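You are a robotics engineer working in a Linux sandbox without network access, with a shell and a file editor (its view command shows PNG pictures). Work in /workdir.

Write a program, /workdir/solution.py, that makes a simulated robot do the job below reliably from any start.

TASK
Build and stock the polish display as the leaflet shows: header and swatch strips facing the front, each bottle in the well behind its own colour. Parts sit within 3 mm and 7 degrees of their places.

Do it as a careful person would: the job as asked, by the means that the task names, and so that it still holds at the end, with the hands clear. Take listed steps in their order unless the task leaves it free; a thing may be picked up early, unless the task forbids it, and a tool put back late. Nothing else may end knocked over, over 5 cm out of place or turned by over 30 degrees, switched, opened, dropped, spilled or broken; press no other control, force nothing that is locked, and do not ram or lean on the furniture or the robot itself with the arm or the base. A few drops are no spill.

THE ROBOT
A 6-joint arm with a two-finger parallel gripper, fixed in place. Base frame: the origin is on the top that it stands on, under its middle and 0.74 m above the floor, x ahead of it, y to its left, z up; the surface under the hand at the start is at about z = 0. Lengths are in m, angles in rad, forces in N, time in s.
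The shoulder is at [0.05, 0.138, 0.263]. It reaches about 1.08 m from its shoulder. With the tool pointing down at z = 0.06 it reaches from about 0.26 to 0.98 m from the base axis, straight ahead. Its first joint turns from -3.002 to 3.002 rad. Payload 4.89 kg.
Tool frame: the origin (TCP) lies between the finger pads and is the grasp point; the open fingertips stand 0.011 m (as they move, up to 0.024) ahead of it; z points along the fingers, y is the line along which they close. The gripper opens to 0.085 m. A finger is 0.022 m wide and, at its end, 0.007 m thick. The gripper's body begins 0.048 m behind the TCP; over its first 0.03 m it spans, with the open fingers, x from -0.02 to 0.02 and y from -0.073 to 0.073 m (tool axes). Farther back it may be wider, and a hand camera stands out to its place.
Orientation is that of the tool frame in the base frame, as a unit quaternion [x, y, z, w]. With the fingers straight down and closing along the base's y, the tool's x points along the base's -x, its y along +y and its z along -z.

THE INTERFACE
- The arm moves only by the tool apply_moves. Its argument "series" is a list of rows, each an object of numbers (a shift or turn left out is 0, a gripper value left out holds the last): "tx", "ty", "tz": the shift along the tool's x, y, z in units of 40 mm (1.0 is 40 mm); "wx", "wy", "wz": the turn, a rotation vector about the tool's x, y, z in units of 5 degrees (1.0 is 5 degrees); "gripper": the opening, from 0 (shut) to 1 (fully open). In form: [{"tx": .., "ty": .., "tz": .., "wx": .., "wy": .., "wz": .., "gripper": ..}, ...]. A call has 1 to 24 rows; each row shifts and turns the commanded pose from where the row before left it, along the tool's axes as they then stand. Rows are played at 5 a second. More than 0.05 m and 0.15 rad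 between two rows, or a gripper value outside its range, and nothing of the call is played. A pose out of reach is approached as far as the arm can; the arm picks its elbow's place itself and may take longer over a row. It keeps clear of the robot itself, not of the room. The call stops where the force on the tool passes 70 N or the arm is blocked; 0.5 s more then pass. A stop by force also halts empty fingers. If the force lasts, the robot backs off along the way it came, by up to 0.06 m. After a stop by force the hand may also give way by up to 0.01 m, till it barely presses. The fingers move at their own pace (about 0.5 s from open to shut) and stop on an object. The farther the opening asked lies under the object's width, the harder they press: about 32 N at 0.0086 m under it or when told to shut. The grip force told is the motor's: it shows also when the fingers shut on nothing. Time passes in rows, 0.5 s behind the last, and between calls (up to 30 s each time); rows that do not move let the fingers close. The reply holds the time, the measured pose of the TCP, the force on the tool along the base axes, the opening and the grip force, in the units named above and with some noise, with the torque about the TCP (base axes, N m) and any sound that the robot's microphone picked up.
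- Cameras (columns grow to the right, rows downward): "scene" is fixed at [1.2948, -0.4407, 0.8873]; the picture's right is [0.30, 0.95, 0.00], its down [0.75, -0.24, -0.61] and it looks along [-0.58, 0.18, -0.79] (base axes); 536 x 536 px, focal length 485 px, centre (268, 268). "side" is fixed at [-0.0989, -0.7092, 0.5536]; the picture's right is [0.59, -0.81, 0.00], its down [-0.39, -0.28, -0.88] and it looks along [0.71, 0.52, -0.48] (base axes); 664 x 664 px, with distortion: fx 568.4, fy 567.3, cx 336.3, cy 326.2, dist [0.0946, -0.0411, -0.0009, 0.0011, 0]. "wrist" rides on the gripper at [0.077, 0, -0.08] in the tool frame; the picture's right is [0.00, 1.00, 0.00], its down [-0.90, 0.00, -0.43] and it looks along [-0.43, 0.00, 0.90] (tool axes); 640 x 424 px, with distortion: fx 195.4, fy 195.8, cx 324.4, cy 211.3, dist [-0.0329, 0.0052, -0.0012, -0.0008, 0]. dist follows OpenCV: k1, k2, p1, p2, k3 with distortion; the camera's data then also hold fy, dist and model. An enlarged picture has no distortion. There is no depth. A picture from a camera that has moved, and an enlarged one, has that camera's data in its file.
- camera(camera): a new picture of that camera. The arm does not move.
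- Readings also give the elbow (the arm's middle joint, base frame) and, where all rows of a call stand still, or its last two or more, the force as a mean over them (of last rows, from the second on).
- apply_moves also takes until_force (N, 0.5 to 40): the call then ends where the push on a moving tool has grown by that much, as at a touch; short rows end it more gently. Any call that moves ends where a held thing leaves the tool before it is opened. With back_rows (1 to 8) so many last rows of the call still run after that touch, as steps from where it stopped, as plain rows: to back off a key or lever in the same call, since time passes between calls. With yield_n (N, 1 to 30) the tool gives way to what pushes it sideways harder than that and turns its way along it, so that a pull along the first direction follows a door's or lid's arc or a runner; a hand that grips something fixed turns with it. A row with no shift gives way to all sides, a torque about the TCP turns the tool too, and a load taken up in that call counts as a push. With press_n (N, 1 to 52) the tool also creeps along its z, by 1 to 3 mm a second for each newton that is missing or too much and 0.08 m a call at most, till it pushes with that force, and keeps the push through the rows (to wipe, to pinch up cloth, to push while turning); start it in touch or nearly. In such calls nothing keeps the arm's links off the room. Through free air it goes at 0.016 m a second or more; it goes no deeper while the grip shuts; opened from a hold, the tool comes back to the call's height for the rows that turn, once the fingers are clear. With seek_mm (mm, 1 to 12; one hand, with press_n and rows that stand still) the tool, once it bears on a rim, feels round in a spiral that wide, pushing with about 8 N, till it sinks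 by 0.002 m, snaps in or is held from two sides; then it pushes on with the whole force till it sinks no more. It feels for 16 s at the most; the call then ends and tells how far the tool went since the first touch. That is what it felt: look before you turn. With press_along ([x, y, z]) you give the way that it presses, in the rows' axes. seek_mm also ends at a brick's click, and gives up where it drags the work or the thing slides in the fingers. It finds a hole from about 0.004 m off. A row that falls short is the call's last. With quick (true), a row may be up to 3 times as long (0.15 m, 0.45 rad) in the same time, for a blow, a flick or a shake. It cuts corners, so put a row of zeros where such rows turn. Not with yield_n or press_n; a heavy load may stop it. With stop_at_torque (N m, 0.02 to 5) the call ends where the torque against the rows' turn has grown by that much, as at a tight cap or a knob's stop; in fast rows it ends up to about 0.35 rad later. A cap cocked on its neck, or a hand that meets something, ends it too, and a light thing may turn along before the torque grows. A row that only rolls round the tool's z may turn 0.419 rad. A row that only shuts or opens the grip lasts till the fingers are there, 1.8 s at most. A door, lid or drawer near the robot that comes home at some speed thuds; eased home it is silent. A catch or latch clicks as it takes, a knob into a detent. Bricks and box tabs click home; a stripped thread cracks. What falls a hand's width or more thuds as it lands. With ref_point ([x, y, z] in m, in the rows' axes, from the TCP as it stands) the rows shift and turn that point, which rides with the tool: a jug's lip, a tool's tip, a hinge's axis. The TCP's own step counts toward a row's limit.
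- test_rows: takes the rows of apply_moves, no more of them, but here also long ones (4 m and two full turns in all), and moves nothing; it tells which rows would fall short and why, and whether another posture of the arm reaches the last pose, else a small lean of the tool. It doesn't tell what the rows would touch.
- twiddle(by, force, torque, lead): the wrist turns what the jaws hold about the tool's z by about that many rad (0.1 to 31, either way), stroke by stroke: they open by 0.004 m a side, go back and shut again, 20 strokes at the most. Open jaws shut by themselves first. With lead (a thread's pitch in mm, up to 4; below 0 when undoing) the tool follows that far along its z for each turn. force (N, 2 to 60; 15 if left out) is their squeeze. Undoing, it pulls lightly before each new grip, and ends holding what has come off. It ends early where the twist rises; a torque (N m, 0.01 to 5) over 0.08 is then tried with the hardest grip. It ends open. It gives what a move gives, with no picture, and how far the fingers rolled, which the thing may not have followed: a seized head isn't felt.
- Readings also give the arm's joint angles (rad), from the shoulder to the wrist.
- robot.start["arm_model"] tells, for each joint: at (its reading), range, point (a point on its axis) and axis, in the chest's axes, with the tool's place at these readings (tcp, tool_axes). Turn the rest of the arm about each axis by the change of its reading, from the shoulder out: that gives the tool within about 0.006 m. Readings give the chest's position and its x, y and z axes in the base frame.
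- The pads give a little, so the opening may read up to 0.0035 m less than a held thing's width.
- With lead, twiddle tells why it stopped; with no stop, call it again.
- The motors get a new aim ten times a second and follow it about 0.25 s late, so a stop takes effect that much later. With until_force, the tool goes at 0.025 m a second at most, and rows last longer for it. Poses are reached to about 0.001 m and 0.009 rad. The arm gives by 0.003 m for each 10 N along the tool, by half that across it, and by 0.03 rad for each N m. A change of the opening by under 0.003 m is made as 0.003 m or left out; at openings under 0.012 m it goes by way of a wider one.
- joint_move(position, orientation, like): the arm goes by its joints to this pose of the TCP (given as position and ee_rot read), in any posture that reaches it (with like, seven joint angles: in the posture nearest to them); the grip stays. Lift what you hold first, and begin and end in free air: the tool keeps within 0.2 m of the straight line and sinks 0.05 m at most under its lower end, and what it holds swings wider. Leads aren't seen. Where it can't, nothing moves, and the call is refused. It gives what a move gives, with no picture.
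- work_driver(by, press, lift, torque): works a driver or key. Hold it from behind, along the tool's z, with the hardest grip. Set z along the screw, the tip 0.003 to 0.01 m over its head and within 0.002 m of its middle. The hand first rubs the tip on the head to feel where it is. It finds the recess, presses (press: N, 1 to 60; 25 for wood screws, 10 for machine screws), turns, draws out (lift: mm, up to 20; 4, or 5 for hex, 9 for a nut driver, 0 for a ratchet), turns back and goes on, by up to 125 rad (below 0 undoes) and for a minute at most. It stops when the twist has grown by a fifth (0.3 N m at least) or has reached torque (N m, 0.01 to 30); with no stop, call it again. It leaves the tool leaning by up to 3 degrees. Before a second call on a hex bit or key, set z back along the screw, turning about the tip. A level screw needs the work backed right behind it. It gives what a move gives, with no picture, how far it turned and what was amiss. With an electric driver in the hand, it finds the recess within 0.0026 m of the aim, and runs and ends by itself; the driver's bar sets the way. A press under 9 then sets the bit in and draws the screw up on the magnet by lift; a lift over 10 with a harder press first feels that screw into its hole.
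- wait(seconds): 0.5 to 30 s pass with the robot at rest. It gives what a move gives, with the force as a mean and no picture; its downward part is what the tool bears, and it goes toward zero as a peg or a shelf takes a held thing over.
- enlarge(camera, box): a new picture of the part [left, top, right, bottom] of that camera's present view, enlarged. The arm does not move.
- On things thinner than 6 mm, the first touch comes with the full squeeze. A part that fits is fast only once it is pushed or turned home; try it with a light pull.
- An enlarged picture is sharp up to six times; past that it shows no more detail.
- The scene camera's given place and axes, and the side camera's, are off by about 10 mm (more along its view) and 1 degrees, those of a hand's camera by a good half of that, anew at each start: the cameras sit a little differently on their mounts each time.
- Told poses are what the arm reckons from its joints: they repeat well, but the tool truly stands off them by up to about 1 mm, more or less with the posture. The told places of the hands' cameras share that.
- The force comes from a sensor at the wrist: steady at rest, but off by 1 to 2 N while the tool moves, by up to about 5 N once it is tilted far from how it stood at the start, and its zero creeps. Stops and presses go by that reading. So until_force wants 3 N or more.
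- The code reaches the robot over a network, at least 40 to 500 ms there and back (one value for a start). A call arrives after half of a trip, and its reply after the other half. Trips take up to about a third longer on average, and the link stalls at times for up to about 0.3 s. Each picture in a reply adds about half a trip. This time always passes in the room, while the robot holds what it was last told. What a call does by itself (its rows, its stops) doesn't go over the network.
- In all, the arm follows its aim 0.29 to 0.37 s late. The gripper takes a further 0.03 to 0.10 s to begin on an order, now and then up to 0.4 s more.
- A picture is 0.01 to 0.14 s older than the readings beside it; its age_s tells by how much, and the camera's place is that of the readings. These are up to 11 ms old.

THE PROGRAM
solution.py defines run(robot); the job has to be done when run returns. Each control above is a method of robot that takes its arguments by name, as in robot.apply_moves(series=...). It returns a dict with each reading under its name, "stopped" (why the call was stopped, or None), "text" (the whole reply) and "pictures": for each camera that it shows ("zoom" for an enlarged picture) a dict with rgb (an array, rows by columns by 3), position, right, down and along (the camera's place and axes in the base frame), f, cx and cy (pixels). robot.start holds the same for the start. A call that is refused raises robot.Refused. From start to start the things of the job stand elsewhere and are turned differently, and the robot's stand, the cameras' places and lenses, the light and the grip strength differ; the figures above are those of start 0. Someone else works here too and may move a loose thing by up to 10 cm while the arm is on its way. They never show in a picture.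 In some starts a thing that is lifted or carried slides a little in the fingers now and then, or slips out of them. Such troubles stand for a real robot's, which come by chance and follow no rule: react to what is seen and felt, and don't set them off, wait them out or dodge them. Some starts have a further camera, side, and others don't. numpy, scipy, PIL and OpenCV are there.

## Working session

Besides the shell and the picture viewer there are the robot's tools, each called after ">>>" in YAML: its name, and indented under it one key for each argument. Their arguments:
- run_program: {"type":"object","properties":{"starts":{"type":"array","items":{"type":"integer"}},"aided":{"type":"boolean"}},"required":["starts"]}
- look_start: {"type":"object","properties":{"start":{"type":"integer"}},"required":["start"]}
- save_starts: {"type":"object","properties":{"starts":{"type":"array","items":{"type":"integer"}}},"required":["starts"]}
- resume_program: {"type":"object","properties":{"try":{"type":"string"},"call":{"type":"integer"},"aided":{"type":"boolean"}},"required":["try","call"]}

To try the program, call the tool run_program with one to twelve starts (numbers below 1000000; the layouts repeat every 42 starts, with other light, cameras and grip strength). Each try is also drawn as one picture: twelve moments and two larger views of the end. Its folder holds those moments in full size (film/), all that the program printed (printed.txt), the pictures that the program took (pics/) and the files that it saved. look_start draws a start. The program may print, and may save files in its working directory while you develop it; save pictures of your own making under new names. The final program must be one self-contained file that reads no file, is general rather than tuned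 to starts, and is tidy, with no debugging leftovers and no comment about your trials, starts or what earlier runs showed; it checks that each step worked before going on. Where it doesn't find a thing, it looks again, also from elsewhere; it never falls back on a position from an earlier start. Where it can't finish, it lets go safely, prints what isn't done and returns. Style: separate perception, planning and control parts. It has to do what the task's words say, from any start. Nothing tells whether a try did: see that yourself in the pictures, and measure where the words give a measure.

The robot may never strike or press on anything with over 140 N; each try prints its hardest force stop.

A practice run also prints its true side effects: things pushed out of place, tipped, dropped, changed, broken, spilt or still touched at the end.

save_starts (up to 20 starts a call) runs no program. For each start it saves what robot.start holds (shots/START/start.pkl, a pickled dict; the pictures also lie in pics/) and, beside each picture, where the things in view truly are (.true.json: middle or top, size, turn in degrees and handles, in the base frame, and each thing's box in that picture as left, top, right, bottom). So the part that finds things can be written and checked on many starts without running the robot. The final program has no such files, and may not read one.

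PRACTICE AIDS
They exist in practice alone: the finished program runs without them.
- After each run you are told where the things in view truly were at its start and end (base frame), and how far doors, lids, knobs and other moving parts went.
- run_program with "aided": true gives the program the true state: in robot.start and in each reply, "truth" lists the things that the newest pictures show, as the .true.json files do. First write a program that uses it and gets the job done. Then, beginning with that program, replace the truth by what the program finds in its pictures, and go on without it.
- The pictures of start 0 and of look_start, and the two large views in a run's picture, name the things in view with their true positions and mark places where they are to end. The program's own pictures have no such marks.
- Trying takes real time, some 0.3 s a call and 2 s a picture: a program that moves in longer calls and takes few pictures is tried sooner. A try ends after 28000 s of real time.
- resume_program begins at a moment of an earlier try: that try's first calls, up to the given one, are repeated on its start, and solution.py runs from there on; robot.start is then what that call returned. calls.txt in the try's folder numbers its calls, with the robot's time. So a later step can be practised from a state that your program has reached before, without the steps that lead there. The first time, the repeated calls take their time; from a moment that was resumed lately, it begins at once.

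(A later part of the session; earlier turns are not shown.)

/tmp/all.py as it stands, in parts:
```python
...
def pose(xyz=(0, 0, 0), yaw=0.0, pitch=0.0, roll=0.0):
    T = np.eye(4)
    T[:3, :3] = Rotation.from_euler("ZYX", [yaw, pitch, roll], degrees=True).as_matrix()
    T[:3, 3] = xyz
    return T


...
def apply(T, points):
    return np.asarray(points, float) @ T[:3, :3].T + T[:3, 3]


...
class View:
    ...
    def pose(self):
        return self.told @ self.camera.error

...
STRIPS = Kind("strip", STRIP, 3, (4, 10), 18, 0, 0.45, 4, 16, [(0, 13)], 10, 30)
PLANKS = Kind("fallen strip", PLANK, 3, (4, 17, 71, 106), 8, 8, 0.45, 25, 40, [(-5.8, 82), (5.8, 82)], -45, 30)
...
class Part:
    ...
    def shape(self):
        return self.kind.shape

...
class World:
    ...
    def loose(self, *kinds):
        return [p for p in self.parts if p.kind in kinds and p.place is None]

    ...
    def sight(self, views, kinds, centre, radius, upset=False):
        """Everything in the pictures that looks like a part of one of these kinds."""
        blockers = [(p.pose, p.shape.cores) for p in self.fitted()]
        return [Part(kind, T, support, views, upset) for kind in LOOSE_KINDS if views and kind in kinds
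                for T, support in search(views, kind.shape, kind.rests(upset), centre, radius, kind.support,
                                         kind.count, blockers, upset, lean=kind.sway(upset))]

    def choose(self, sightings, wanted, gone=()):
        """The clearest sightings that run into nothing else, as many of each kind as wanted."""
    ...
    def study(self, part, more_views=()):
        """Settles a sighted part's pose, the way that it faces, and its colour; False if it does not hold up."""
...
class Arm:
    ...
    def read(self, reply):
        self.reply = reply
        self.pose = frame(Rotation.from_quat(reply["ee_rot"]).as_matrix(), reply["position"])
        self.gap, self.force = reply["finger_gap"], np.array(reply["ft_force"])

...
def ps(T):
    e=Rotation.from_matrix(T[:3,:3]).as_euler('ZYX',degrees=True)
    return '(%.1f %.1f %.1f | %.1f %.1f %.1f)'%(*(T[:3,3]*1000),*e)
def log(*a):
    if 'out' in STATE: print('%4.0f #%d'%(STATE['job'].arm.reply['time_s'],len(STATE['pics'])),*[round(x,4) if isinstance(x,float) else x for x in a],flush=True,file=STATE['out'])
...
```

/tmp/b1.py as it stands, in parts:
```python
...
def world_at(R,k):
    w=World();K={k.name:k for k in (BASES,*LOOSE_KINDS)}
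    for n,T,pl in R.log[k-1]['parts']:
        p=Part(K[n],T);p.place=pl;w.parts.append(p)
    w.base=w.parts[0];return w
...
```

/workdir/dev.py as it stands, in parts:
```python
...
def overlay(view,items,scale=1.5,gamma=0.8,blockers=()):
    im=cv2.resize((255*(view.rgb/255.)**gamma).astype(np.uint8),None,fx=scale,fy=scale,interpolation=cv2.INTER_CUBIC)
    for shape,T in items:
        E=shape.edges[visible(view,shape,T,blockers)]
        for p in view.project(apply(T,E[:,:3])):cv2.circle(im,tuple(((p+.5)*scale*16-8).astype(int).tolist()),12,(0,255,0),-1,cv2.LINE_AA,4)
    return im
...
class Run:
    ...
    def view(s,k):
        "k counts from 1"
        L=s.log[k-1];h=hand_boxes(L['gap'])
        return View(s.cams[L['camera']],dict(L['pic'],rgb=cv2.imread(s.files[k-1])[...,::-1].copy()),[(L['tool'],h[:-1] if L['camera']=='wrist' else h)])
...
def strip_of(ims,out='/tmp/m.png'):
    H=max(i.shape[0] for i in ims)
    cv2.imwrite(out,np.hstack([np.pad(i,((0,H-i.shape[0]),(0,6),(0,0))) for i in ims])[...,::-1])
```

```bash
cd /workdir && cat src/55_steps* src/60_arm*
```

```text
# ----------------------------------------------------------------------------
# Planning: where to look, the leaflet's steps, grasps and the ways into the seats
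# ----------------------------------------------------------------------------
def circle(centre, radius, height=0.03):
    return np.c_[ring(*centre[:2], radius)[:, :2], np.full(20, height)]


def viewpoints(eye, target, mount, now, headings=range(0, 360, 20), roll=0):
    """Tool poses that put the wrist camera at the eye, with the target clear of the fingers; handiest first."""
    sight, options = np.subtract(target, eye), []
    for heading in headings:
        tilt = np.degrees(np.arctan2(sight @ pose(yaw=heading)[:3, 0], -sight[2])) + 7
        T = tool_pose(eye, heading, tilt, roll) @ pose(-mount[:3, 3])
        if in_reach(T):
            options.append((abs(tilt) + 0.1 * np.degrees(abs(posture(T)[0][5] - posture(now)[0][5])), T))
    return [T for _, T in sorted(options, key=lambda option: option[0])[:4]]


def zones_round(base, onlooker):
    """Middles of the patches of table to search: first those beside the base and on the onlooker's side of it."""
    front = np.sign(apply(inv(base), onlooker)[1])
    spots = [(0, 0.13), (-0.33, 0.1), (0.33, 0.1), (0, -0.15), (-0.33, -0.2), (0.33, -0.2),
             (0, 0.42), (-0.33, 0.4), (0.33, 0.4), (-0.6, 0), (0.6, 0)]
    centres = [apply(base, (x, front * y, 0)) for x, y in spots]
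    return [c for c in centres if 0.15 < np.hypot(*c[:2]) < 1.15]


ROWS = [pose((0, -0.066, 0.006)), pose((0, -0.010, 0.0552)), pose((0, 0.046, 0.090))]
ROW_NAMES = ("bottom", "middle", "top")


class Step:
    """One part to fit: its place in the base's frame, and the earlier steps whose parts bear it."""

    def __init__(self, name, kind, place, bearers=()):
        self.name, self.kind, self.place, self.bearers = name, kind, place, bearers
        self.part, self.origin, self.failures = None, None, 0

    @property
    def done(self):
        return self.part is not None and self.part.place is not None

    def seat(self, base):
        """The place in the robot's frame, following the play of the parts that bear it."""
        if not self.bearers:
            return base @ self.place
        ends = apply(base, [(x / 1000, *self.place[1:3, 3]) for x in SIDES_X])
        moved = np.array([apply(step.part.pose @ inv(base @ step.place), end)
                          for step, end in zip((self.bearers[0], self.bearers[-1]), ends)])
        turn = np.degrees(np.cross(unit(ends[1] - ends[0]), unit(moved[1] - moved[0]))[2])
        return pose(moved.mean(0), turn) @ pose(-ends.mean(0)) @ base @ self.place


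def leaflet_steps():
    """All steps in the leaflet's order; rows run from the bottom up, wells from left to right."""
    sides = [Step(f"{name} side", SIDES, pose((x / 1000, 0.028, 0.006), 90))
             for name, x in zip(("left", "right"), SIDES_X)]
    tiers = [Step(f"{name} tier", TIERS, row, sides) for name, row in zip(ROW_NAMES[1:], ROWS[1:])]
    rows = list(zip(ROW_NAMES, ROWS, ([], tiers[:1], tiers[1:])))
    strips = [Step(f"{name} strip", STRIPS, row @ pose((0, -0.019, 0.006)), tier) for name, row, tier in rows]
    bottles = [Step(f"bottle {k} of the {name} row", BOTTLES, row @ pose((x / 1000, 0.007, 0.004)), tier)
               for name, row, tier in rows for k, x in enumerate(WELLS_X, 1)]
    return [*sides, *tiers, *strips, *bottles, Step("header", HEADERS, pose((0, 0.084, 0.088)), sides)]


def strips_by_row(strips):
    """Cream, silver and gold, told apart by how yellow they are."""
    silver, cream, gold = sorted(strips, key=lambda part: part.colour[0] - part.colour[2])
    return cream, silver, gold


def grasp_pose(kind, spot, heading, tilt):
    """The tool's pose in the part's frame that puts the lowest corner of the fingertips at the spot."""
    tips = tool_pose((spot[0], 0, spot[1] + 0.011 * np.sin(np.radians(abs(tilt)))), heading, tilt)
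    return tips @ pose((0, 0, -finger_tip(kind.width)))


class Grasp:
    """A way to take a part.

    tool: the tool's pose on the gripped part; give: how the part's frame moves as the fingers
    close on it; turn: how the part is turned in its seat.
    """

    def __init__(self, tool, give, turn):
        self.tool, self.give, self.turn = tool, give, turn

    def on(self, part, lift=0.0):
        return shifted(part.pose @ self.give @ self.tool, lift * part.way_up)


def grasps(part, seat, solids):
    """Ways to take a part that also suit its seat, best first.

    A bottle is round, so it may be taken from any side and set down either way across its row.
    A strip has play in its holder, so it may be taken leaning away from what is near.
    A fallen strip is taken by its long edges, and either end of it may go down.
    """
    kind, options, floor = part.kind, [], part.extent(0)[:, 2].min() * (lean_of(part.pose) > 45)
    outline = np.vstack([corners(b) for b in hand_boxes(kind.opening)])
    gives, seat_turns, headings = [np.eye(4)], (0,), (0, 180)
    if kind is BOTTLES:
        gives, seat_turns, headings = [pose(yaw=spin) for spin in range(0, 360, 15)], (-90, 90), (0,)
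    elif kind is STRIPS and lean_of(part.pose) < 2:
        gives = [pose(roll=roll) for roll in (0, -4, 4)]
    elif kind is PLANKS:
        gives, seat_turns = [np.eye(4), pose(PLANK.bounds[1] * Z, pitch=180)], (0, 180)
    for (k, spot), heading, tilt, give in product(enumerate(kind.spots), headings, range(-45, 46, 5), gives):
        G = pose(yaw=90 * (kind is PLANKS)) @ grasp_pose(kind, spot, heading, tilt)
        T = part.pose @ give @ G
        if in_reach(T) and in_reach(raised(T, 0.08)) and apply(T, outline)[:, 2].min() > floor:
            q = posture(T)[0]
            strain = 40 * max(0, q[2] - 2.35) + 100 * max(0, 0.5 - q[2]) + 2 * abs(q[5]) * (kind is BOTTLES)
            options.append((abs(tilt - kind.tilt) + max(0, -tilt) + 12 * k + 5 * lean_of(give) + strain, G, give))
    options.sort(key=lambda option: option[0])
    hand, tried = skin(hand_boxes(kind.opening)), set()
    for margin in (0.006, 0.002, -0.003):
        for k, (_, G, give) in enumerate(options):
            if k in tried or clearance(part.pose @ give @ G, hand, solids) < margin:
                continue
            rooms = {turn: clearance(seat @ pose(yaw=turn) @ G, hand, solids) for turn in seat_turns
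                     if all(in_reach(raised(seat @ pose(yaw=turn) @ G, z)) for z in (0, kind.hover))}
            if rooms and max(rooms.values()) > margin:
                tried.add(k)
                yield Grasp(G, give, pose(yaw=max(rooms, key=rooms.get)))


def way_in(kind, end):
    """A part's poses in its seat's frame, from just over the seat to a firm push into it.

    Sides and strips fit their slots closely end to end. They dip one end in short
    of the slot's end, slide up against it, and only then lower the other end.
    """
    half = kind.shape.bounds[1, 0]

    def at(height, out=0.0, dip=0.0, back=0.0):
        corner = pose((end * half, 0, 0))
        return pose((end * out / 1000, back / 1000, height / 1000)) @ corner @ pose(pitch=end * dip) @ inv(corner)

    if kind in (SIDES, STRIPS):
        depth, low, dip = (14, 8.5, 4.0) if kind is SIDES else (8, 3, 2.6)
        stops = [at(depth + 4, -2.5, dip), at(low, -2.5, dip), at(low, 1.2, dip), at(low, 1.2), at(low - 1)]
    elif kind is TIERS:
        stops = [at(40, back=-3), at(19, back=-3), at(16)]
    elif kind is HEADERS:
        stops = [at(36), at(16.5), at(16, back=2), at(15, back=-2), at(14)]
    else:
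        stops = [at(15)]
    poses, foot = stops[:1], corners(kind.shape.bounds)
    for A, B in zip(stops, [*stops[1:], at(-4)]):
        count = int(np.ceil(np.abs(apply(B, foot) - apply(A, foot)).max() / 0.0025))
        poses += [A @ twist(as_twist(inv(A) @ B) * k / count) for k in range(1, count + 1)]
    return poses

# ----------------------------------------------------------------------------
# Control: the arm, the gripper and the cameras
# ----------------------------------------------------------------------------
class Arm:
    """Follows lists of tool poses and keeps the latest readings."""

    def __init__(self, robot):
        self.robot = robot
        self.read(robot.start)
        self.aim = self.pose

    def read(self, reply):
        self.reply = reply
        self.pose = frame(Rotation.from_quat(reply["ee_rot"]).as_matrix(), reply["position"])
        self.gap, self.force = reply["finger_gap"], np.array(reply["ft_force"])

    @staticmethod
    def rows(start, poses):
        units = np.repeat([0.04, np.radians(5)], 3)
        return [dict(zip(("tx", "ty", "tz", "wx", "wy", "wz"), (as_twist(inv(A) @ B) / units).tolist()))
                for A, B in zip([start, *poses], poses)]

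    def can_follow(self, poses):
        """The robot's own word on whether it reaches these poses in turn."""
        picked = poses[::-int(np.ceil(len(poses) / 24))][::-1]
        try:
            return "fall short" not in self.robot.test_rows(series=self.rows(self.aim, picked))["text"]
        except self.robot.Refused:
            return False

    def follow(self, poses, gap=None, **guard):
        """Goes through the poses, one a row. False if something stopped it."""
        for k in range(0, len(poses), 24):
            series = self.rows(self.aim, poses[k:k + 24])
            if gap is not None:
                series[0]["gripper"] = gap / 0.085
            self.read(self.robot.apply_moves(series=series, **guard))
            if self.reply["stopped"]:
                self.aim = self.pose
                return False
            self.aim = poses[k:k + 24][-1]
        return True

    def settle(self):
        """Lets the arm come to rest in free air, and drops any drift of the aim from the readings."""
        self.read(self.robot.wait(seconds=0.5))
        distance, angle = apart(self.aim, self.pose)
        if distance > 0.001 or angle > 0.5:
            self.aim = self.pose

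    def go(self, goal, **guard):
        return self.follow(leg(self.aim, goal), **guard)

    def feel(self, goal, force, step):
        """Creeps to the goal. False if the push grew by the force before that."""
        count = int(np.ceil(apart(self.aim, goal)[0] / step)) or 1
        line = np.linspace(self.aim[:3, 3], goal[:3, 3], count + 1)[1:]
        return self.follow([frame(goal[:3, :3], xyz) for xyz in line], until_force=force)

    def stir(self, radius):
        """Leans lightly on what the tool has met and circles once, so that a near miss slips in."""
        angles = np.linspace(0, 2 * np.pi, 9)
        path = [(radius * np.cos(a), radius * np.sin(a), -depth) for a, depth in zip(angles, np.linspace(0.001, 0.002, 9))]
        self.follow([shifted(self.aim, by) for by in (*path, (0, 0, -0.002))])

    def seek(self, force=10, radius=4):
        """Lets the robot feel round for a seat straight below the tool."""
        self.follow([self.aim] * 3, press_n=force, seek_mm=radius, press_along=(-self.aim[2, :3]).tolist())
        self.aim = self.pose

    def grip(self, gap):
        self.follow([self.aim], gap)


class Eyes:
    """Takes pictures of given points."""

    def __init__(self, robot, arm):
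        self.robot, self.arm = robot, arm
        self.cameras = {name: Camera(name, picture) for name, picture in robot.start["pictures"].items()}
        self.wrist = self.cameras["wrist"]
        self.fixed = [name for name in self.cameras if name != "wrist"]
        self.mount = inv(arm.pose) @ self.wrist.told

    def look(self, points, name="wrist"):
        """A list with a picture of the points, empty if the camera does not face them."""
        camera, hand = self.cameras[name], hand_boxes(self.arm.gap)
        on_hand = camera is self.wrist
        told = self.arm.pose @ self.mount if on_hand else camera.told
        window = camera.window(told, points)
        if window is None:
            return []
        picture = self.robot.enlarge(camera=name, box=window)["pictures"]["zoom"]
        picture = dict(picture, position=told[:3, 3])
        return [View(camera, picture, [(self.arm.pose, hand[:-1] if on_hand else hand)])]

    def look_fixed(self, points):
        return [view for name in self.fixed for view in self.look(points, name)]
```

```bash
cd /workdir && cat src/70_job*; cat /tmp/b1.py
```

```text
# ----------------------------------------------------------------------------
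# The job
# ----------------------------------------------------------------------------
class Setback(Exception):
    """A step did not work."""


class Lost(Setback):
    """A part is not where it was thought to be."""


class Job:
    def __init__(self, robot):
        self.arm = Arm(robot)
        self.eyes = Eyes(robot, self.arm)
        self.world = World()
        self.steps = leaflet_steps()
        self.held = self.hold = None

    # -- getting about -------------------------------------------------------
    def move(self, poses, gap=None):
        if not self.arm.follow(poses, gap):
            self.check_grip()
            raise Setback("a move was stopped: " + self.arm.reply["stopped"])

    def ways(self, start, goal, gap, part=None, hold=None):
        """Clear routes for the hand, and for the part if it holds one."""
        points = skin(hand_boxes(gap), 0.012)
        if part:
            points = np.vstack([points, apply(hold, skin(part.shape.boxes, 0.012))])
        return routes(start, goal, points, self.world.solids(part))

    def travel(self, goal, gap=None):
        for path in islice(self.ways(self.arm.aim, goal, max(self.arm.gap, gap or 0), self.held, self.hold), 12):
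            if self.arm.can_follow(path):
                self.move(path, gap)
                return self.arm.settle()
        raise Setback("there is no clear way")

    def rise(self, height):
        self.move(leg(self.arm.aim, raised(self.arm.aim, height), 0.02))
        self.arm.settle()

    def stand(self, eye, target, **choices):
        """Puts the wrist camera at the eye, facing the target; False if it cannot get there."""
        for T in viewpoints(eye, target, self.eyes.mount, self.arm.aim, **choices):
            with suppress(Setback):
                self.travel(T)
                return True
        return False

    # -- finding things ------------------------------------------------------
    def scan(self, centre, radius, turn=0.0, base_views=None):
        """Pictures of a patch of table from two opposite sides."""
        views, across = [], (self.world.base.pose @ pose(yaw=turn))[:3, 1]
        for side in (-1, 1):
            eye = np.array([*centre[:2], 0.41]) + side * 0.15 * across
            inward = unit((SHOULDER - eye) * [1, 1, 0]) * np.sign(np.hypot(*(eye - SHOULDER)[:2]) - 0.55)
            if any(self.stand(eye + pull * inward, (*centre[:2], 0.03)) for pull in (0, 0.06, 0.12, 0.18)):
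                views += self.eyes.look(circle(centre, radius))
                if base_views is not None:
                    base_views += self.eyes.look(self.world.base.extent())
        return views

    def base_guesses(self):
        for name in self.eyes.fixed:
            views = self.eyes.look(circle((0.55, 0), 0.7), name)
            yield from (part.pose[:3, 3] for part in self.world.find_base(views, (0.55, 0), 0.55)[:1])
        for bearing, distance in product((0, -35, 35, -70, 70), (0.5, 0.8)):
            yield apply(pose(yaw=bearing), (distance, 0, 0))

    def view_base(self, centre, turn, ahead, height, roll=0):
        heading = np.degrees(np.arctan2(centre[1], centre[0] - SHOULDER[0])) + 20 + turn
        return self.stand(apply(pose(centre, heading), (ahead, 0, height)), centre, headings=[heading], roll=roll)

    def find_base(self):
        """Finds the base and gives pictures of it from two sides."""
        world, eyes = self.world, self.eyes
        for guess in self.base_guesses():
            if not self.view_base(guess, 0, 0.05, 0.41):
                continue
            found = world.find_base(eyes.look(circle(guess, 0.26)), guess, 0.18)
            if found:
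                world.base = found[0]
                views = eyes.look(world.base.extent(0.02))
                if self.view_base(world.base.pose[:3, 3], 180, 0.06, 0.41):
                    views += eyes.look(world.base.extent(0.03))
                if world.adjust_wrist(views):
                    world.base.place = np.eye(4)
                    world.parts.append(world.base)
                    return views
                eyes.wrist.error = np.eye(4)
        raise Setback("the base was not found")

    def close_views(self, part):
        """Pictures of a part from its two faces."""
        views, middle = [], apply(part.pose, part.shape.bounds.mean(0))
        level = pose((*middle[:2], part.pose[2, 3]), np.degrees(np.arctan2(part.pose[1, 1], part.pose[0, 1])))
        for side in (-1, 1):
            if self.stand(apply(level, (side * 0.16, 0, 0.25)), middle):
                views += self.eyes.look(part.extent(0.025))
        return views

    def examine(self, part, gone=()):
        """Studies a sighting with closer looks; False if it does not hold up or is a part that is known already."""
        views = self.eyes.look_fixed(part.extent(0.03)) + self.close_views(part)
        return self.world.study(part, views) and bool(self.world.choose([part], [part.kind], gone))

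    def find_more(self, wanted, zones):
        """Searches zone after zone for more parts of the wanted kinds."""
        world = self.world
        for centre, turn in zones:
            if wanted:
                for part in world.choose(world.sight(self.scan(centre, 0.26, turn), wanted, centre, 0.26), wanted * 2):
                    if part.kind in wanted and self.examine(part):
                        wanted.remove(part.kind)
                        world.parts.append(part)

    def survey(self):
        """Finds all the parts and the leaflet, and adjusts the cameras to them."""
        world, eyes, wanted = self.world, self.eyes, [step.kind for step in self.steps]
        self.rise(max(0.0, 0.34 - self.arm.aim[2, 3]))
        base_views, sightings = self.find_base(), []
        leaflet_views = eyes.look(circle(world.base.pose[:3, 3], 0.36, 0.1))
        centres = zones_round(world.base.pose, eyes.cameras["scene"].told[:3, 3])
        for centre in centres[:3]:
            views = self.scan(centre, 0.26, 0, base_views)
            world.adjust_wrist(base_views)
            sightings += world.sight(views, wanted, centre, 0.26)
        world.parts += world.choose(sightings, wanted)
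        groups = [[p.extent(0.04) for p in world.parts if p.kind in kinds]
                  for kinds in ((BASES, STRIPS), (BOTTLES,), (SIDES, TIERS, HEADERS))]
        fixed_views = {name: [view for group in groups if group for view in eyes.look(np.vstack(group), name)]
                       for name in eyes.fixed}
        eyes.fixed = [name for name in eyes.fixed if world.adjust_fixed(fixed_views[name])]
        world.find_leaflet(leaflet_views + eyes.look_fixed(circle(world.base.pose[:3, 3], 0.36, 0.1)))
        for turn, ahead, height, roll in ((180, -0.08, 0.25, 0), (90, 0.07, 0.26, 18), (0, -0.08, 0.24, 0)):
            if self.view_base(world.base.pose[:3, 3], turn, ahead, height, roll):
                base_views += eyes.look(world.base.extent())
        world.adjust_wrist(base_views)
        for part in world.parts[1:]:
            world.study(part)
        eyes.fixed = [name for name in eyes.fixed if world.adjust_fixed(fixed_views[name])]
        world.sort_out(sightings, wanted, [view for name in eyes.fixed for view in fixed_views[name]])
        for part in world.parts[1:]:
            wanted.remove(part.kind)
        self.find_more(wanted, [(centre, turn) for turn in (60, 0) for centre in centres])

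    def find_below(self, step):
        """Looks for the step's part in the holder or the seat that it was last over; False if it is not there."""
        part, last = step.part, step.part.pose
        for T, lean in ((step.seat(self.world.base.pose), part.kind.play), (step.origin, part.kind.lean)):
            if T is not None and np.linalg.norm((T - last)[:2, 3]) < 0.03:
                part.pose = T
                views = self.close_views(part)
                seen = self.world.track_released(part, views, lean)
                log("  below", ps(inv(T) @ part.pose), len(views), round(part.support, 2))  # dev
                if seen:
                    return True
        part.pose = last
        return False

    def find_again(self, part):
        """Looks for a part that has gone, and for its neighbours if they have too; False if it stays lost."""
        world, last, gone = self.world, part.pose[:3, 3], [part]
        zones = [(last, 0.17, 0), (last, 0.24, 60), *((c, 0.26, 0) for c in zones_round(world.base.pose, last)[:6])]
        for k, (centre, radius, turn) in enumerate(zones):
            views = self.scan(centre, radius, turn)
            if k == 0:
                gone += [p for p in world.missing(views, centre, radius) if p is not part]
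            wanted = [kind for p in gone for kind in p.forms]
            sightings = world.sight(views, wanted, centre, radius, upset=True)
            log("zone", centre, [k.name for k in wanted], [(p.kind.name, round(p.support, 2)) for p in sightings][:6])  # dev
            for found in world.choose(sightings, wanted * 2, gone):
                alike = [p for p in gone if found.kind in p.forms]
                if alike and self.examine(found, gone):
                    match = min(alike, key=found.unlike)
                    log("  found again", match.kind.name, ps(found.pose), round(found.support, 2), found.colour, match.colour)  # dev
                    match.kind, match.pose = found.kind, found.pose
                    gone.remove(match)
            if not gone or (k and part not in gone):
                return True
        return False

    def find_display(self):
        for turn in (0, 60):
            if self.world.find_display(self.scan(self.world.base.pose[:3, 3], 0.3, turn)):
                return
        raise Setback("the display was not found")

    def read_swatches(self, strips):
        """The swatches' colours, row by row, seen from the front."""
        base, views = self.world.base.pose, []
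        points = np.vstack([p.extent() for p in strips])
        for eye in ((0, -0.22, 0.27), (0, -0.17, 0.33), (0.08, -0.15, 0.38), (-0.08, -0.15, 0.38)):
            if self.stand(apply(base, eye), points.mean(0)):
                views += self.eyes.look(points)
                colours = np.vstack([swatch_colours(views, p.pose, self.world.blockers(p)) for p in strips])
                if np.isfinite(colours).all():
                    return colours
        raise Setback("the swatches could not be read")

    # -- handling ------------------------------------------------------------
    def check_grip(self):
        """Raises Lost if the fingers do not stand at the width of the part that they should hold."""
        if self.held and abs(self.arm.gap - self.held.kind.width) > 0.003:
            self.held.pose = self.arm.pose @ self.hold
            log("  LOST at", ps(self.held.pose), self.arm.gap, self.arm.reply["stopped"])  # dev
            kind, self.held = self.held.kind, None
            self.arm.grip(max(kind.opening, self.arm.gap + 0.01))
            self.arm.go(raised(self.arm.aim, 0.05))
            raise Lost("it is not in the fingers")

    def reach_down(self, goal, kind):
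        """Lowers the open fingers round a part; False if they do not get there."""
        arm = self.arm
        for may_spread in (kind is TIERS, False):
            if arm.feel(goal, 6, 0.005) or apart(arm.pose, goal)[0] < 0.003:
                return True
            log("  touch", ps(inv(goal) @ arm.pose))  # dev
            if not may_spread:
                return False
            # A tier may lie hard by the other one: the fingertips nudge that aside.
            arm.go(raised(arm.aim, 0.002))
            arm.grip(kind.opening + 0.014)
            arm.grip(kind.opening)

    def plan_grasp(self, step):
        """The best grasp that the robot reaches and can carry to the seat, and that has not failed yet."""
        part, seat = step.part, step.seat(self.world.base.pose)
        for grasp in islice(grasps(part, seat, self.world.solids(part)), step.failures, 60):
            over_seat = raised(seat @ grasp.turn @ grasp.tool, part.kind.hover + 0.005)
            carries = self.ways(grasp.on(part, 0.035), over_seat, part.kind.width, part, inv(grasp.tool))
            carry = next(carries, None)
            if carry and self.arm.can_follow([*leg(self.arm.aim, grasp.on(part, 0.1), 0.2, 0.5), grasp.on(part)]):
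                return grasp
        raise Setback("there is no way to take it")

    def pick(self, step):
        """Takes the step's part. Gives the turn with which it is to be seated."""
        arm, part, kind, grasp = self.arm, step.part, step.part.kind, self.plan_grasp(step)
        above = part.extent(0)[:, 2].max() - apply(grasp.on(part), Z * finger_tip(kind.width))[2] + 0.025
        log("pick", step.name, ps(part.pose), "grasp", ps(grasp.give @ grasp.tool), yaw_of(grasp.turn))  # dev
        step.origin = part.pose
        self.travel(grasp.on(part, above), kind.opening)
        if not self.world.confirm(part, self.eyes.look(part.extent())):
            raise Lost("it was moved")
        goal = grasp.on(part)
        self.move(leg(arm.aim, grasp.on(part, above - 0.02)))
        if not self.reach_down(goal, kind):
            self.rise(above)
            raise Lost("the fingers met something beside it")
        arm.settle()
        self.hold = inv(grasp.tool @ twist(as_twist(inv(goal) @ arm.pose) * [1, 0, 1, 0, 1, 0]))
        arm.grip(0)
        self.held, step.origin = part, part.pose @ grasp.give
        self.check_grip()
        self.move(leg(arm.aim, shifted(arm.aim, 0.03 * part.way_up), 0.02))
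        arm.settle()
        self.check_grip()
        part.pose = arm.pose @ self.hold
        if self.measure_hold(self.eyes.look(part.extent(0.02)) + self.eyes.look_fixed(part.extent(0.02))) > 0.008:
            raise Lost("it slid in the fingers")
        return grasp.turn

    def measure_hold(self, views):
        """Finds where the held part is in the fingers. Gives how far it has slid, NaN if it is not seen."""
        part, tool, before = self.held, self.arm.pose, self.hold
        if self.world.track_held(part, views, tool @ pose((0, 0, finger_tip(self.arm.gap) - 0.012))):
            self.hold = inv(tool) @ part.pose
        log("  in hand", len(views), ps(inv(tool @ before) @ part.pose), round(part.support, 2))  # dev
        truth_log(self, part)  # dev
        return np.nan if self.hold is before else np.linalg.norm((self.hold @ inv(before))[:3, 3])

    def line_up(self, step, turn):
        """Hovers over the seat and measures both it and the held part. Gives the seat."""
        arm, world, part = self.arm, self.world, self.held
        for _ in range(3):
            self.travel(raised(step.seat(world.base.pose) @ turn @ inv(self.hold), part.kind.hover))
            self.check_grip()
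            part.pose = arm.pose @ self.hold
            views = self.eyes.look(world.base.extent()) + self.eyes.look(part.extent())
            if world.track_display(views):
                break
            self.find_display()
        else:
            raise Setback("the display is not seen clearly")
        if np.isnan(self.measure_hold(views[-1:] + self.eyes.look_fixed(part.extent(0.02)))):
            raise Setback("the part is not seen in the fingers")
        for bearer in step.bearers:
            world.track_play(bearer.part, views)
        return step.seat(world.base.pose) @ turn

    def insert(self, seat, attempt):
        """Lowers the held part into its seat; True if it got to the bottom."""
        arm, kind = self.arm, self.held.kind
        end = np.sign(self.hold[0, 0]) * (-1) ** attempt
        path = [seat @ T @ inv(self.hold) for T in way_in(kind, end)]

        def height():
            return apply(inv(seat) @ arm.pose @ self.hold, np.zeros(3))[2]

        self.move(leg(arm.aim, frame(path[0][:3, :3], (*path[0][:2, 3], arm.aim[2, 3]))))
        if arm.feel(path[0], 6, 0.02):
            arm.follow(path[1:], until_force=12)
            log("  down", ps(inv(seat) @ arm.pose @ self.hold), arm.force, arm.reply["ft_torque"], (arm.reply["stopped"] or "")[:18])  # dev
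            for radius in (0.0012, 0.0018) * (kind is BOTTLES):
                if 0.002 < height() < 0.011:
                    arm.stir(radius)
                    arm.feel(raised(arm.aim, -height() - 0.003), 10, 0.0025)
                    log("  stir", ps(inv(seat) @ arm.pose @ self.hold), arm.force, arm.reply["ft_torque"])  # dev
            if height() > 0.002 and attempt and kind is not BOTTLES:
                arm.seek()
                log("  seek", ps(inv(seat) @ arm.pose @ self.hold), arm.force, arm.reply["ft_torque"])  # dev
        self.check_grip()
        return height() < 0.002

    def release(self, T):
        """Lets go of the held part, which is thought to stand at T, and lifts the fingers off it."""
        arm, part = self.arm, self.held
        arm.aim = arm.pose
        arm.grip(part.kind.opening)
        part.pose, self.held = T, None
        self.rise(max(0.055, part.extent(0.02)[:, 2].max() - apply(arm.pose, Z * finger_tip(arm.gap))[2]))

    def check_seated(self, step, turn):
        part, world, eyes = step.part, self.world, self.eyes
        views = eyes.look(world.base.extent()) + eyes.look(part.extent())
        world.track_display(views)
        part.pose = step.seat(world.base.pose) @ turn
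        if not (world.track_released(part, views[-1:] + eyes.look_fixed(part.extent(0.02)), part.kind.play)
                and world.sits(part, step.place)):
            raise Lost("it needs a closer look")

    def put(self, step, turn):
        for attempt in range(5):
            seat = self.line_up(step, turn)
            if self.insert(seat, attempt):
                return self.release(seat)
            self.rise(max(0.01, raised(seat @ inv(self.hold), self.held.kind.hover)[2, 3] - self.arm.aim[2, 3]))
        raise Setback("it does not go in")

    def put_back(self, origin):
        """Sets the held part down where it was taken from."""
        with suppress(Setback):
            self.travel(raised(origin @ inv(self.hold), 0.04))
            if lean_of(origin) < 30:
                self.insert(origin, 1)
        if self.held:
            self.arm.feel(raised(self.arm.aim, -self.arm.aim[2, 3]), 5, 0.01)
            self.release(self.arm.pose @ self.hold)

    def stand_up(self, step):
        """Stands a fallen strip on end in its slot, so that it can be taken by its faces again."""
        part = step.part
        if lean_of(part.pose) > 30:
            self.put(step, self.pick(step))
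        if not self.world.read_plank(part, self.close_views(part)):
            raise Lost("it does not stand on end")

    def install(self, step):
        """Does one step, with a few tries."""
        part = step.part
        for _ in range(7):
            try:
                if part.kind is PLANKS:
                    self.stand_up(step)
                turn = self.pick(step)
                self.put(step, turn)
                self.check_seated(step, turn)
                break
            except Setback as setback:
                print(f"{step.name}: {setback}")
                log("SETBACK", step.name, setback, ps(self.arm.pose), self.arm.gap)  # dev
                step.failures += not isinstance(setback, Lost)
            if self.held:
                self.put_back(step.origin)
            if step.failures > 3 or not (self.find_below(step) or self.find_again(part)):
                return
            if self.world.sits(part, step.place):
                break
        else:
            return
        part.place = step.place

    # -- the leaflet's steps -------------------------------------------------
    def steps_for(self, kind):
        return [step for step in self.steps if step.kind is kind]

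    def assign(self, kind):
        """Gives each step of this kind its part."""
        steps, parts = self.steps_for(kind), self.world.loose(kind)
        if len(parts) < len(steps):
            raise Setback(f"only {len(parts)} of {len(steps)} of the kind '{kind.name}' were found")
        if kind is STRIPS:
            parts = strips_by_row(parts)
        elif kind is BOTTLES:
            swatches = self.read_swatches([step.part for step in self.steps_for(STRIPS)])
            STATE["colours"] = (swatches, [p.colour for p in parts])  # dev
            parts = [parts[k] for k in match_colours(swatches, [p.colour for p in parts])]
        else:
            parts.sort(key=lambda p: np.hypot(*p.pose[:2, 3]))
        for step, part in zip(steps, parts):
            step.part = part

    def build(self):
        self.survey()
        for kind in (SIDES, TIERS, STRIPS, BOTTLES, HEADERS):
            self.assign(kind)
            for step in self.steps_for(kind):
                self.install(step)
                if not step.done and "STRICT": raise Setback("strict")  # dev
                if not step.done and kind is not BOTTLES:
                    raise Setback(f"the {step.name} is not in its place")


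def run(robot):
    job = Job(robot)
    job = DEV(job, robot)  # dev
    try:
        job.build()
    except Setback as setback:
        print("Stopped:", setback)
        log("STOPPED", setback)  # dev
    with suppress(Setback):
        job.rise(max(0.0, 0.36 - job.arm.aim[2, 3]))
    undone = [step.name for step in job.steps if not step.done]
    undone = undone[:1]  # dev
    print("Not done: " + ", ".join(undone) if undone else "The display is built and stocked.")
    FINISH(job)  # dev
exec(open('/workdir/dev.py').read())
def world_at(R,k):
    w=World();K={k.name:k for k in (BASES,*LOOSE_KINDS)}
    for n,T,pl in R.log[k-1]['parts']:
        p=Part(K[n],T);p.place=pl;w.parts.append(p)
    w.base=w.parts[0];return w
def truth(R,k,p):
    STATE['truth']={'a':R.log[k-1]['truth']};return truth_of(p)
if __name__=='__main__':
  # header at its seat: quick check and close look
  for s in (7,13,21,16,18,25,29):
    R=Run('020_start%d'%s)
    ks=[k+1 for k,L in enumerate(R.log) if L['tag']=='check_seated' and sum(p[2] is not None for p in L['parts'])==20]
    ks=[k for k in ks if k<ks[0]+4][1:]
    kk=[k for k in (ks[-1]+1,ks[-1]+2) if k<=len(R.log) and R.log[k-1]['tag']=='close_views']
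    for K in (ks,kk):
        if not K: continue
        w=world_at(R,K[0]);p=w.loose(HEADERS)[0];p.pose=w.base.pose@leaflet_steps()[-1].place;T=p.pose;t=time.time()
        w.track_released(p,[R.view(k) for k in K],2.5);print(s,[R.log[k-1]['camera'] for k in K],ps(inv(T)@p.pose),round(p.support,2),truth(R,K[-1],p)[1:],'%.1fs'%(time.time()-t))
```

```bash
cd /workdir && cat > /tmp/c1.py <<'EOF'
exec(open('/tmp/b1.py').read().split("if __name__")[0])
for name,pairs in (('020_start4',[(86,87),(94,95)]),('018_start5',[(70,71),(72,73)])):
    R=Run(name)
    for K in pairs:
        print(name,K,[(R.log[k-1]['tag'],R.log[k-1]['camera']) for k in K])
        w=world_at(R,K[0])
        tr=[t for t in R.log[K[0]-1]['truth'] or [] if 'strip' in t['name']]
        print([(t['name'],t['centre'],t['yaw'],t['tilt']) for t in tr])
        views=[R.view(k) for k in K]
        c=np.array((0.608,-0.408,0)) if '020' in name else np.array((0.627,-0.25,0))
        t=time.time()
        s=w.sight(views,[STRIPS,PLANKS],c+[0.03,0.02,0],0.17,upset=True)
        print('%.1fs'%(time.time()-t))
        for p in s: print('  ',p.kind.name,ps(p.pose),apply(p.pose,p.shape.bounds.mean(0))*1000,round(p.support,2))
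        ims=[overlay(v,[(p.shape,p.pose) for p in s if p.kind is PLANKS],1.2) for v in views]
        strip_of(ims,'/tmp/m_%s_%d.png'%(name,K[0]))
EOF
python /tmp/c1.py
```

```text
020_start4 (86, 87) [('scan', 'wrist'), ('scan', 'wrist')]
[('cream swatch strip', [0.618, -0.281, 0.025], -3.0, 0), ('silver swatch strip', [0.608, -0.408, 0.012], -7.0, 90)]
10.4s
   strip (618.0 -279.7 11.6 | 176.69 0.20 -0.06) [ 617.95 -279.74   24.07] 0.81
   strip (611.6 -389.6 4.3 | -7.45 -0.17 -16.34) [ 611.98 -386.07   16.32] 0.76
   strip (626.6 -297.9 6.0 | 176.40 -4.20 4.13) [ 627.59 -297.05   18.43] 0.51
   strip (617.8 -338.6 -4.8 | -7.24 -1.64 27.11) [ 616.81 -344.18    6.32] 0.5
   fallen strip (664.0 -248.1 6.6 | -95.62 0.63 94.72) [ 574.72 -239.21   -0.81] 0.79
   fallen strip (697.7 -417.7 10.8 | -97.03 0.81 89.89) [ 608.39 -406.69   10.99] 0.72
   fallen strip (485.8 -275.7 1.4 | 86.64 1.23 90.55) [ 575.67 -280.97    0.49] 0.55
020_start4 (94, 95) [('scan', 'wrist'), ('scan', 'wrist')]
[('cream swatch strip', [0.618, -0.281, 0.025], -3.0, 0), ('silver swatch strip', [0.608, -0.408, 0.012], -7.0, 90)]
9.9s
   strip (618.5 -275.7 12.1 | 176.89 -0.35 -10.74) [ 618.43 -278.     24.4 ] 0.82
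   strip (612.5 -384.1 2.8 | 172.51 -0.21 3.08) [ 612.6  -383.47   15.3 ] 0.79
   strip (617.2 -347.2 -2.3 | -7.73 -1.06 17.94) [ 616.48 -351.01    9.57] 0.62
   strip (609.7 -415.0 -4.3 | -7.89 -3.85 8.95) [ 608.6  -416.8     8.06] 0.55
   fallen strip (697.9 -418.2 11.8 | -97.17 1.81 90.02) [ 608.58 -406.95   11.78] 0.75
   fallen strip (491.5 -227.4 112.5 | 87.81 -2.25 90.48) [ 581.43 -230.77  111.7 ] 0.47
018_start5 (70, 71) [('scan', 'wrist'), ('scan', 'wrist')]
[('cream swatch strip', [0.627, -0.25, 0.022], -1.0, 90), ('silver swatch strip', [0.64, -0.377, 0.017], 0.0, 0)]
10.2s
   strip (640.2 -377.7 2.9 | 0.04 -0.12 -3.40) [ 640.17 -376.99   15.39] 0.78
   strip (655.9 -292.8 9.0 | 179.74 -0.57 23.92) [ 656.01 -287.77   20.43] 0.6
   strip (640.1 -338.0 4.2 | 179.92 -0.22 -10.20) [ 640.13 -340.17   16.53] 0.59
   strip (580.8 -99.5 -4.0 | 178.15 0.47 -1.53) [580.68 -99.78   8.5 ] 0.56
   strip (627.4 -271.4 -3.7 | 178.74 -0.19 22.95) [ 627.54 -266.5     7.78] 0.56
   strip (808.1 -249.6 3.5 | -95.94 4.81 20.53) [ 803.69 -250.11   15.19] 0.54
   strip (627.1 -227.7 3.6 | -0.69 -1.83 23.44) [ 626.63 -232.69   15.1 ] 0.51
   fallen strip (671.9 -244.9 9.7 | -91.93 4.29 94.72) [ 582.3  -241.29    2.34] 0.8
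   fallen strip (716.8 -251.4 22.7 | -91.26 -1.79 89.99) [ 626.8  -249.46   22.7 ] 0.78
   fallen strip (503.4 -94.7 18.2 | 2.75 -1.12 92.83) [ 507.81 -184.49   13.73] 0.48
   fallen strip (739.9 -235.1 67.4 | -91.25 4.56 89.14) [ 649.98 -233.27   68.79] 0.48
   fallen strip (740.8 -335.1 66.7 | -89.90 1.93 90.11) [ 650.77 -335.24   66.54] 0.47
018_start5 (72, 73) [('scan', 'wrist'), ('scan', 'wrist')]
[('cream swatch strip', [0.627, -0.25, 0.022], -1.0, 90), ('silver swatch strip', [0.64, -0.377, 0.017], 0.0, 0)]
9.7s
   strip (640.0 -194.1 11.3 | -2.38 -1.91 19.11) [ 639.47 -198.18   23.12] 0.9
   strip (639.0 -342.2 3.3 | 0.10 -0.70 -0.33) [ 638.87 -342.09   15.79] 0.85
   strip (639.9 -377.4 2.3 | 0.09 -0.10 -3.06) [ 639.89 -376.72   14.82] 0.8
   strip (661.0 -140.8 9.0 | 179.49 -2.51 -4.86) [ 661.5  -141.83   21.43] 0.61
   strip (641.2 -309.6 -2.2 | -0.08 0.59 -15.80) [ 641.37 -306.23    9.84] 0.53
   strip (626.3 -255.8 -1.0 | -1.27 0.30 19.31) [ 626.24 -259.91   10.75] 0.48
   fallen strip (716.4 -251.4 22.3 | -91.29 1.63 89.97) [ 626.45 -249.41   22.39] 0.77
   fallen strip (678.5 -249.1 2.9 | -92.22 3.39 85.53) [ 588.85 -246.07    9.93] 0.73
   fallen strip (686.0 -172.0 67.3 | -91.63 -0.67 89.95) [ 596.04 -169.44   67.39] 0.58
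   fallen strip (541.4 -261.9 81.0 | 89.37 0.74 93.30) [ 631.26 -262.93   75.85] 0.47
   fallen strip (533.1 -237.8 68.1 | 88.99 -2.19 84.16) [ 622.58 -239.76   77.23] 0.47
   fallen strip (579.5 -359.6 6.9 | 90.23 -2.77 89.20) [ 669.45 -359.29    8.15] 0.45
```

```bash
cd /workdir && cat > /tmp/c2.py <<'EOF'
exec(open('/tmp/b1.py').read().split("if __name__")[0])
for name,pairs in (('020_start4',[(86,87),(94,95)]),('018_start5',[(70,71),(72,73)])):
    R=Run(name)
    for K in pairs:
        w=world_at(R,K[0])
        views=[R.view(k) for k in K]
        c=np.array((0.608,-0.408,0)) if '020' in name else np.array((0.627,-0.25,0))
        print(name,K,[(ps(p.pose),p.place is not None) for p in w.parts if p.kind is STRIPS])
        strips=w.loose(STRIPS); gone=[min(strips,key=lambda p:np.linalg.norm((p.pose[:3,3]-c)[:2]))] if '020' in name else [max(strips,key=lambda p:p.pose[2,3])]
        s=w.sight(views,[STRIPS,PLANKS],c+[0.03,0.02,0],0.17,upset=True)
        ch=w.choose(s,[STRIPS,PLANKS]*2,gone)
        print('gone',ps(gone[0].pose))
        for p in s:
            sup=p.support;ok=w.study(p)
            print('  ',p in ch,p.kind.name,ps(p.pose),apply(p.pose,p.shape.bounds.mean(0))*1000,round(sup,2),round(p.support,2),ok,ok and bool(w.choose([p],[p.kind],gone)))
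EOF
python /tmp/c2.py
```

```text
020_start4 (86, 87) [('(612.2 -383.4 3.9 | -7.76 0.05 -2.04)', False), ('(618.5 -280.3 12.5 | -3.29 -0.11 0.36)', True), ('(605.7 -417.0 101.2 | -7.56 3.80 -0.19)', False)]
gone (605.7 -417.0 101.2 | -7.56 3.80 -0.19)
   False strip (618.1 -279.8 11.8 | -3.29 -0.17 0.13) [ 618.02 -279.78   24.31] 0.81 0.74 True False
   False strip (611.6 -389.6 4.2 | -7.46 -0.16 -16.22) [ 611.99 -386.09   16.18] 0.76 0.76 True False
   False strip (626.6 -297.8 6.6 | 176.44 -4.37 4.08) [ 627.58 -296.93   19.04] 0.51 0.0 False False
   True strip (617.6 -339.1 -7.6 | -6.82 -3.25 26.82) [ 616.34 -344.65    3.51] 0.5 0.0 False False
   False fallen strip (664.2 -246.7 6.6 | -95.15 0.91 94.63) [ 574.91 -238.56   -0.62] 0.79 0.0 False False
   True fallen strip (697.7 -417.7 10.8 | -97.03 1.02 89.89) [ 608.39 -406.7    10.98] 0.72 0.71 True True
   False fallen strip (485.6 -275.8 0.8 | 86.72 1.15 90.34) [ 575.48 -280.96    0.27] 0.55 0.53 True False
020_start4 (94, 95) [('(612.3 -382.6 3.6 | -7.47 0.05 -0.02)', False), ('(618.5 -280.3 12.5 | -3.29 -0.11 0.36)', True), ('(605.7 -417.0 101.2 | -7.56 3.80 -0.19)', False)]
gone (605.7 -417.0 101.2 | -7.56 3.80 -0.19)
   False strip (618.4 -275.8 12.4 | -3.19 0.02 10.61) [ 618.32 -278.1    24.7 ] 0.82 0.78 True False
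   False strip (612.4 -384.1 2.9 | -7.52 -0.05 -3.07) [ 612.52 -383.44   15.41] 0.79 0.74 True False
   True strip (617.3 -347.3 -2.2 | -7.53 -0.26 17.96) [ 616.73 -351.08    9.73] 0.62 0.0 False False
   True strip (609.6 -414.6 -6.5 | -7.70 -2.87 9.20) [ 608.73 -416.45    5.86] 0.55 0.0 False False
   False fallen strip (697.9 -418.2 11.4 | -97.18 1.93 89.82) [ 608.64 -406.96   11.67] 0.75 0.75 True True
   True fallen strip (491.6 -227.2 112.5 | 87.43 -2.49 90.18) [ 581.47 -231.24  112.24] 0.47 0.47 True True
018_start5 (70, 71) [('(626.0 -259.4 41.9 | -1.18 0.05 -0.36)', False), ('(640.0 -342.4 4.2 | -0.06 -0.06 -0.33)', False), ('(640.2 -377.2 3.8 | 0.02 -0.05 -2.88)', False)]
gone (626.0 -259.4 41.9 | -1.18 0.05 -0.36)
   False strip (640.1 -377.8 2.9 | 0.04 -0.07 -3.64) [ 640.12 -377.02   15.4 ] 0.78 0.0 False False
   True strip (655.7 -292.7 8.1 | 179.61 -0.92 23.39) [ 655.91 -287.69   19.59] 0.6 0.0 False False
   False strip (640.2 -343.3 3.3 | -0.02 0.04 -2.57) [ 640.22 -342.77   15.77] 0.59 0.0 False False
   False strip (580.8 -96.9 -4.2 | 178.21 0.40 -7.42) [580.67 -98.5    8.15] 0.56 0.0 False False
   False strip (627.4 -276.6 -1.0 | 178.75 -0.12 36.63) [ 627.61 -269.09    9.05] 0.56 0.0 False False
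   True strip (808.2 -253.2 2.2 | -95.82 5.02 20.51) [ 803.74 -253.8    13.84] 0.54 0.0 False False
   False strip (627.4 -227.9 2.9 | 179.52 2.30 -24.21) [ 626.87 -233.03   14.28] 0.51 0.49 True False
   False fallen strip (671.9 -245.3 9.7 | -92.10 4.23 94.74) [ 582.25 -241.5     2.27] 0.8 0.0 False False
   True fallen strip (716.7 -251.4 22.6 | -91.25 -1.93 90.00) [ 626.77 -249.46   22.63] 0.78 0.77 True True
   False fallen strip (503.4 -94.7 18.3 | 2.71 -1.42 92.91) [ 507.81 -184.5    13.79] 0.48 0.49 True False
   True fallen strip (739.8 -235.3 68.0 | -91.31 5.01 89.41) [ 649.82 -233.36   68.9 ] 0.48 0.48 True True
   False fallen strip (740.7 -335.1 66.8 | -89.90 1.74 90.15) [ 650.75 -335.23   66.55] 0.47 0.47 True True
018_start5 (72, 73) [('(626.0 -259.4 41.9 | -1.18 0.05 -0.36)', False), ('(640.0 -342.4 4.2 | -0.06 -0.06 -0.33)', False), ('(640.2 -377.2 3.8 | 0.02 -0.05 -2.88)', False)]
gone (626.0 -259.4 41.9 | -1.18 0.05 -0.36)
   False strip (642.2 -194.1 11.3 | -2.33 -1.78 19.29) [ 641.71 -198.23   23.14] 0.9 0.0 False False
   False strip (639.2 -342.2 3.0 | 0.00 0.05 -0.32) [ 639.19 -342.13   15.46] 0.85 0.0 False False
   False strip (640.3 -377.4 2.5 | 0.07 -0.08 -3.26) [ 640.27 -376.71   14.97] 0.8 0.0 False False
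   False strip (661.1 -131.5 11.3 | 179.24 -2.08 -27.52) [ 661.45 -137.23   22.34] 0.61 0.0 False False
   True strip (641.1 -309.7 -2.7 | 179.97 -0.16 15.66) [ 641.16 -306.34    9.34] 0.53 0.0 False False
   False strip (627.2 -245.7 5.5 | -1.19 -0.69 46.04) [ 626.92 -254.74   14.18] 0.48 0.0 False False
   True fallen strip (716.4 -251.4 22.3 | -91.29 1.65 89.95) [ 626.46 -249.41   22.35] 0.77 0.77 True False
   False fallen strip (678.5 -248.9 3.0 | -92.50 3.28 85.53) [ 588.87 -245.4     9.99] 0.73 0.73 True False
   False fallen strip (686.0 -172.0 67.3 | -91.62 -0.64 89.94) [ 596.06 -169.43   67.38] 0.58 0.59 True False
   True fallen strip (542.0 -261.8 82.2 | 89.33 0.81 93.91) [ 631.8  -262.91   76.09] 0.47 0.5 True True
   False fallen strip (533.0 -238.1 67.7 | 89.41 -1.93 84.03) [ 622.54 -239.34   77.09] 0.47 0.47 True True
   False fallen strip (579.4 -359.3 7.7 | 90.12 -2.59 89.47) [ 669.42 -359.16    8.5 ] 0.45 0.47 True True
```

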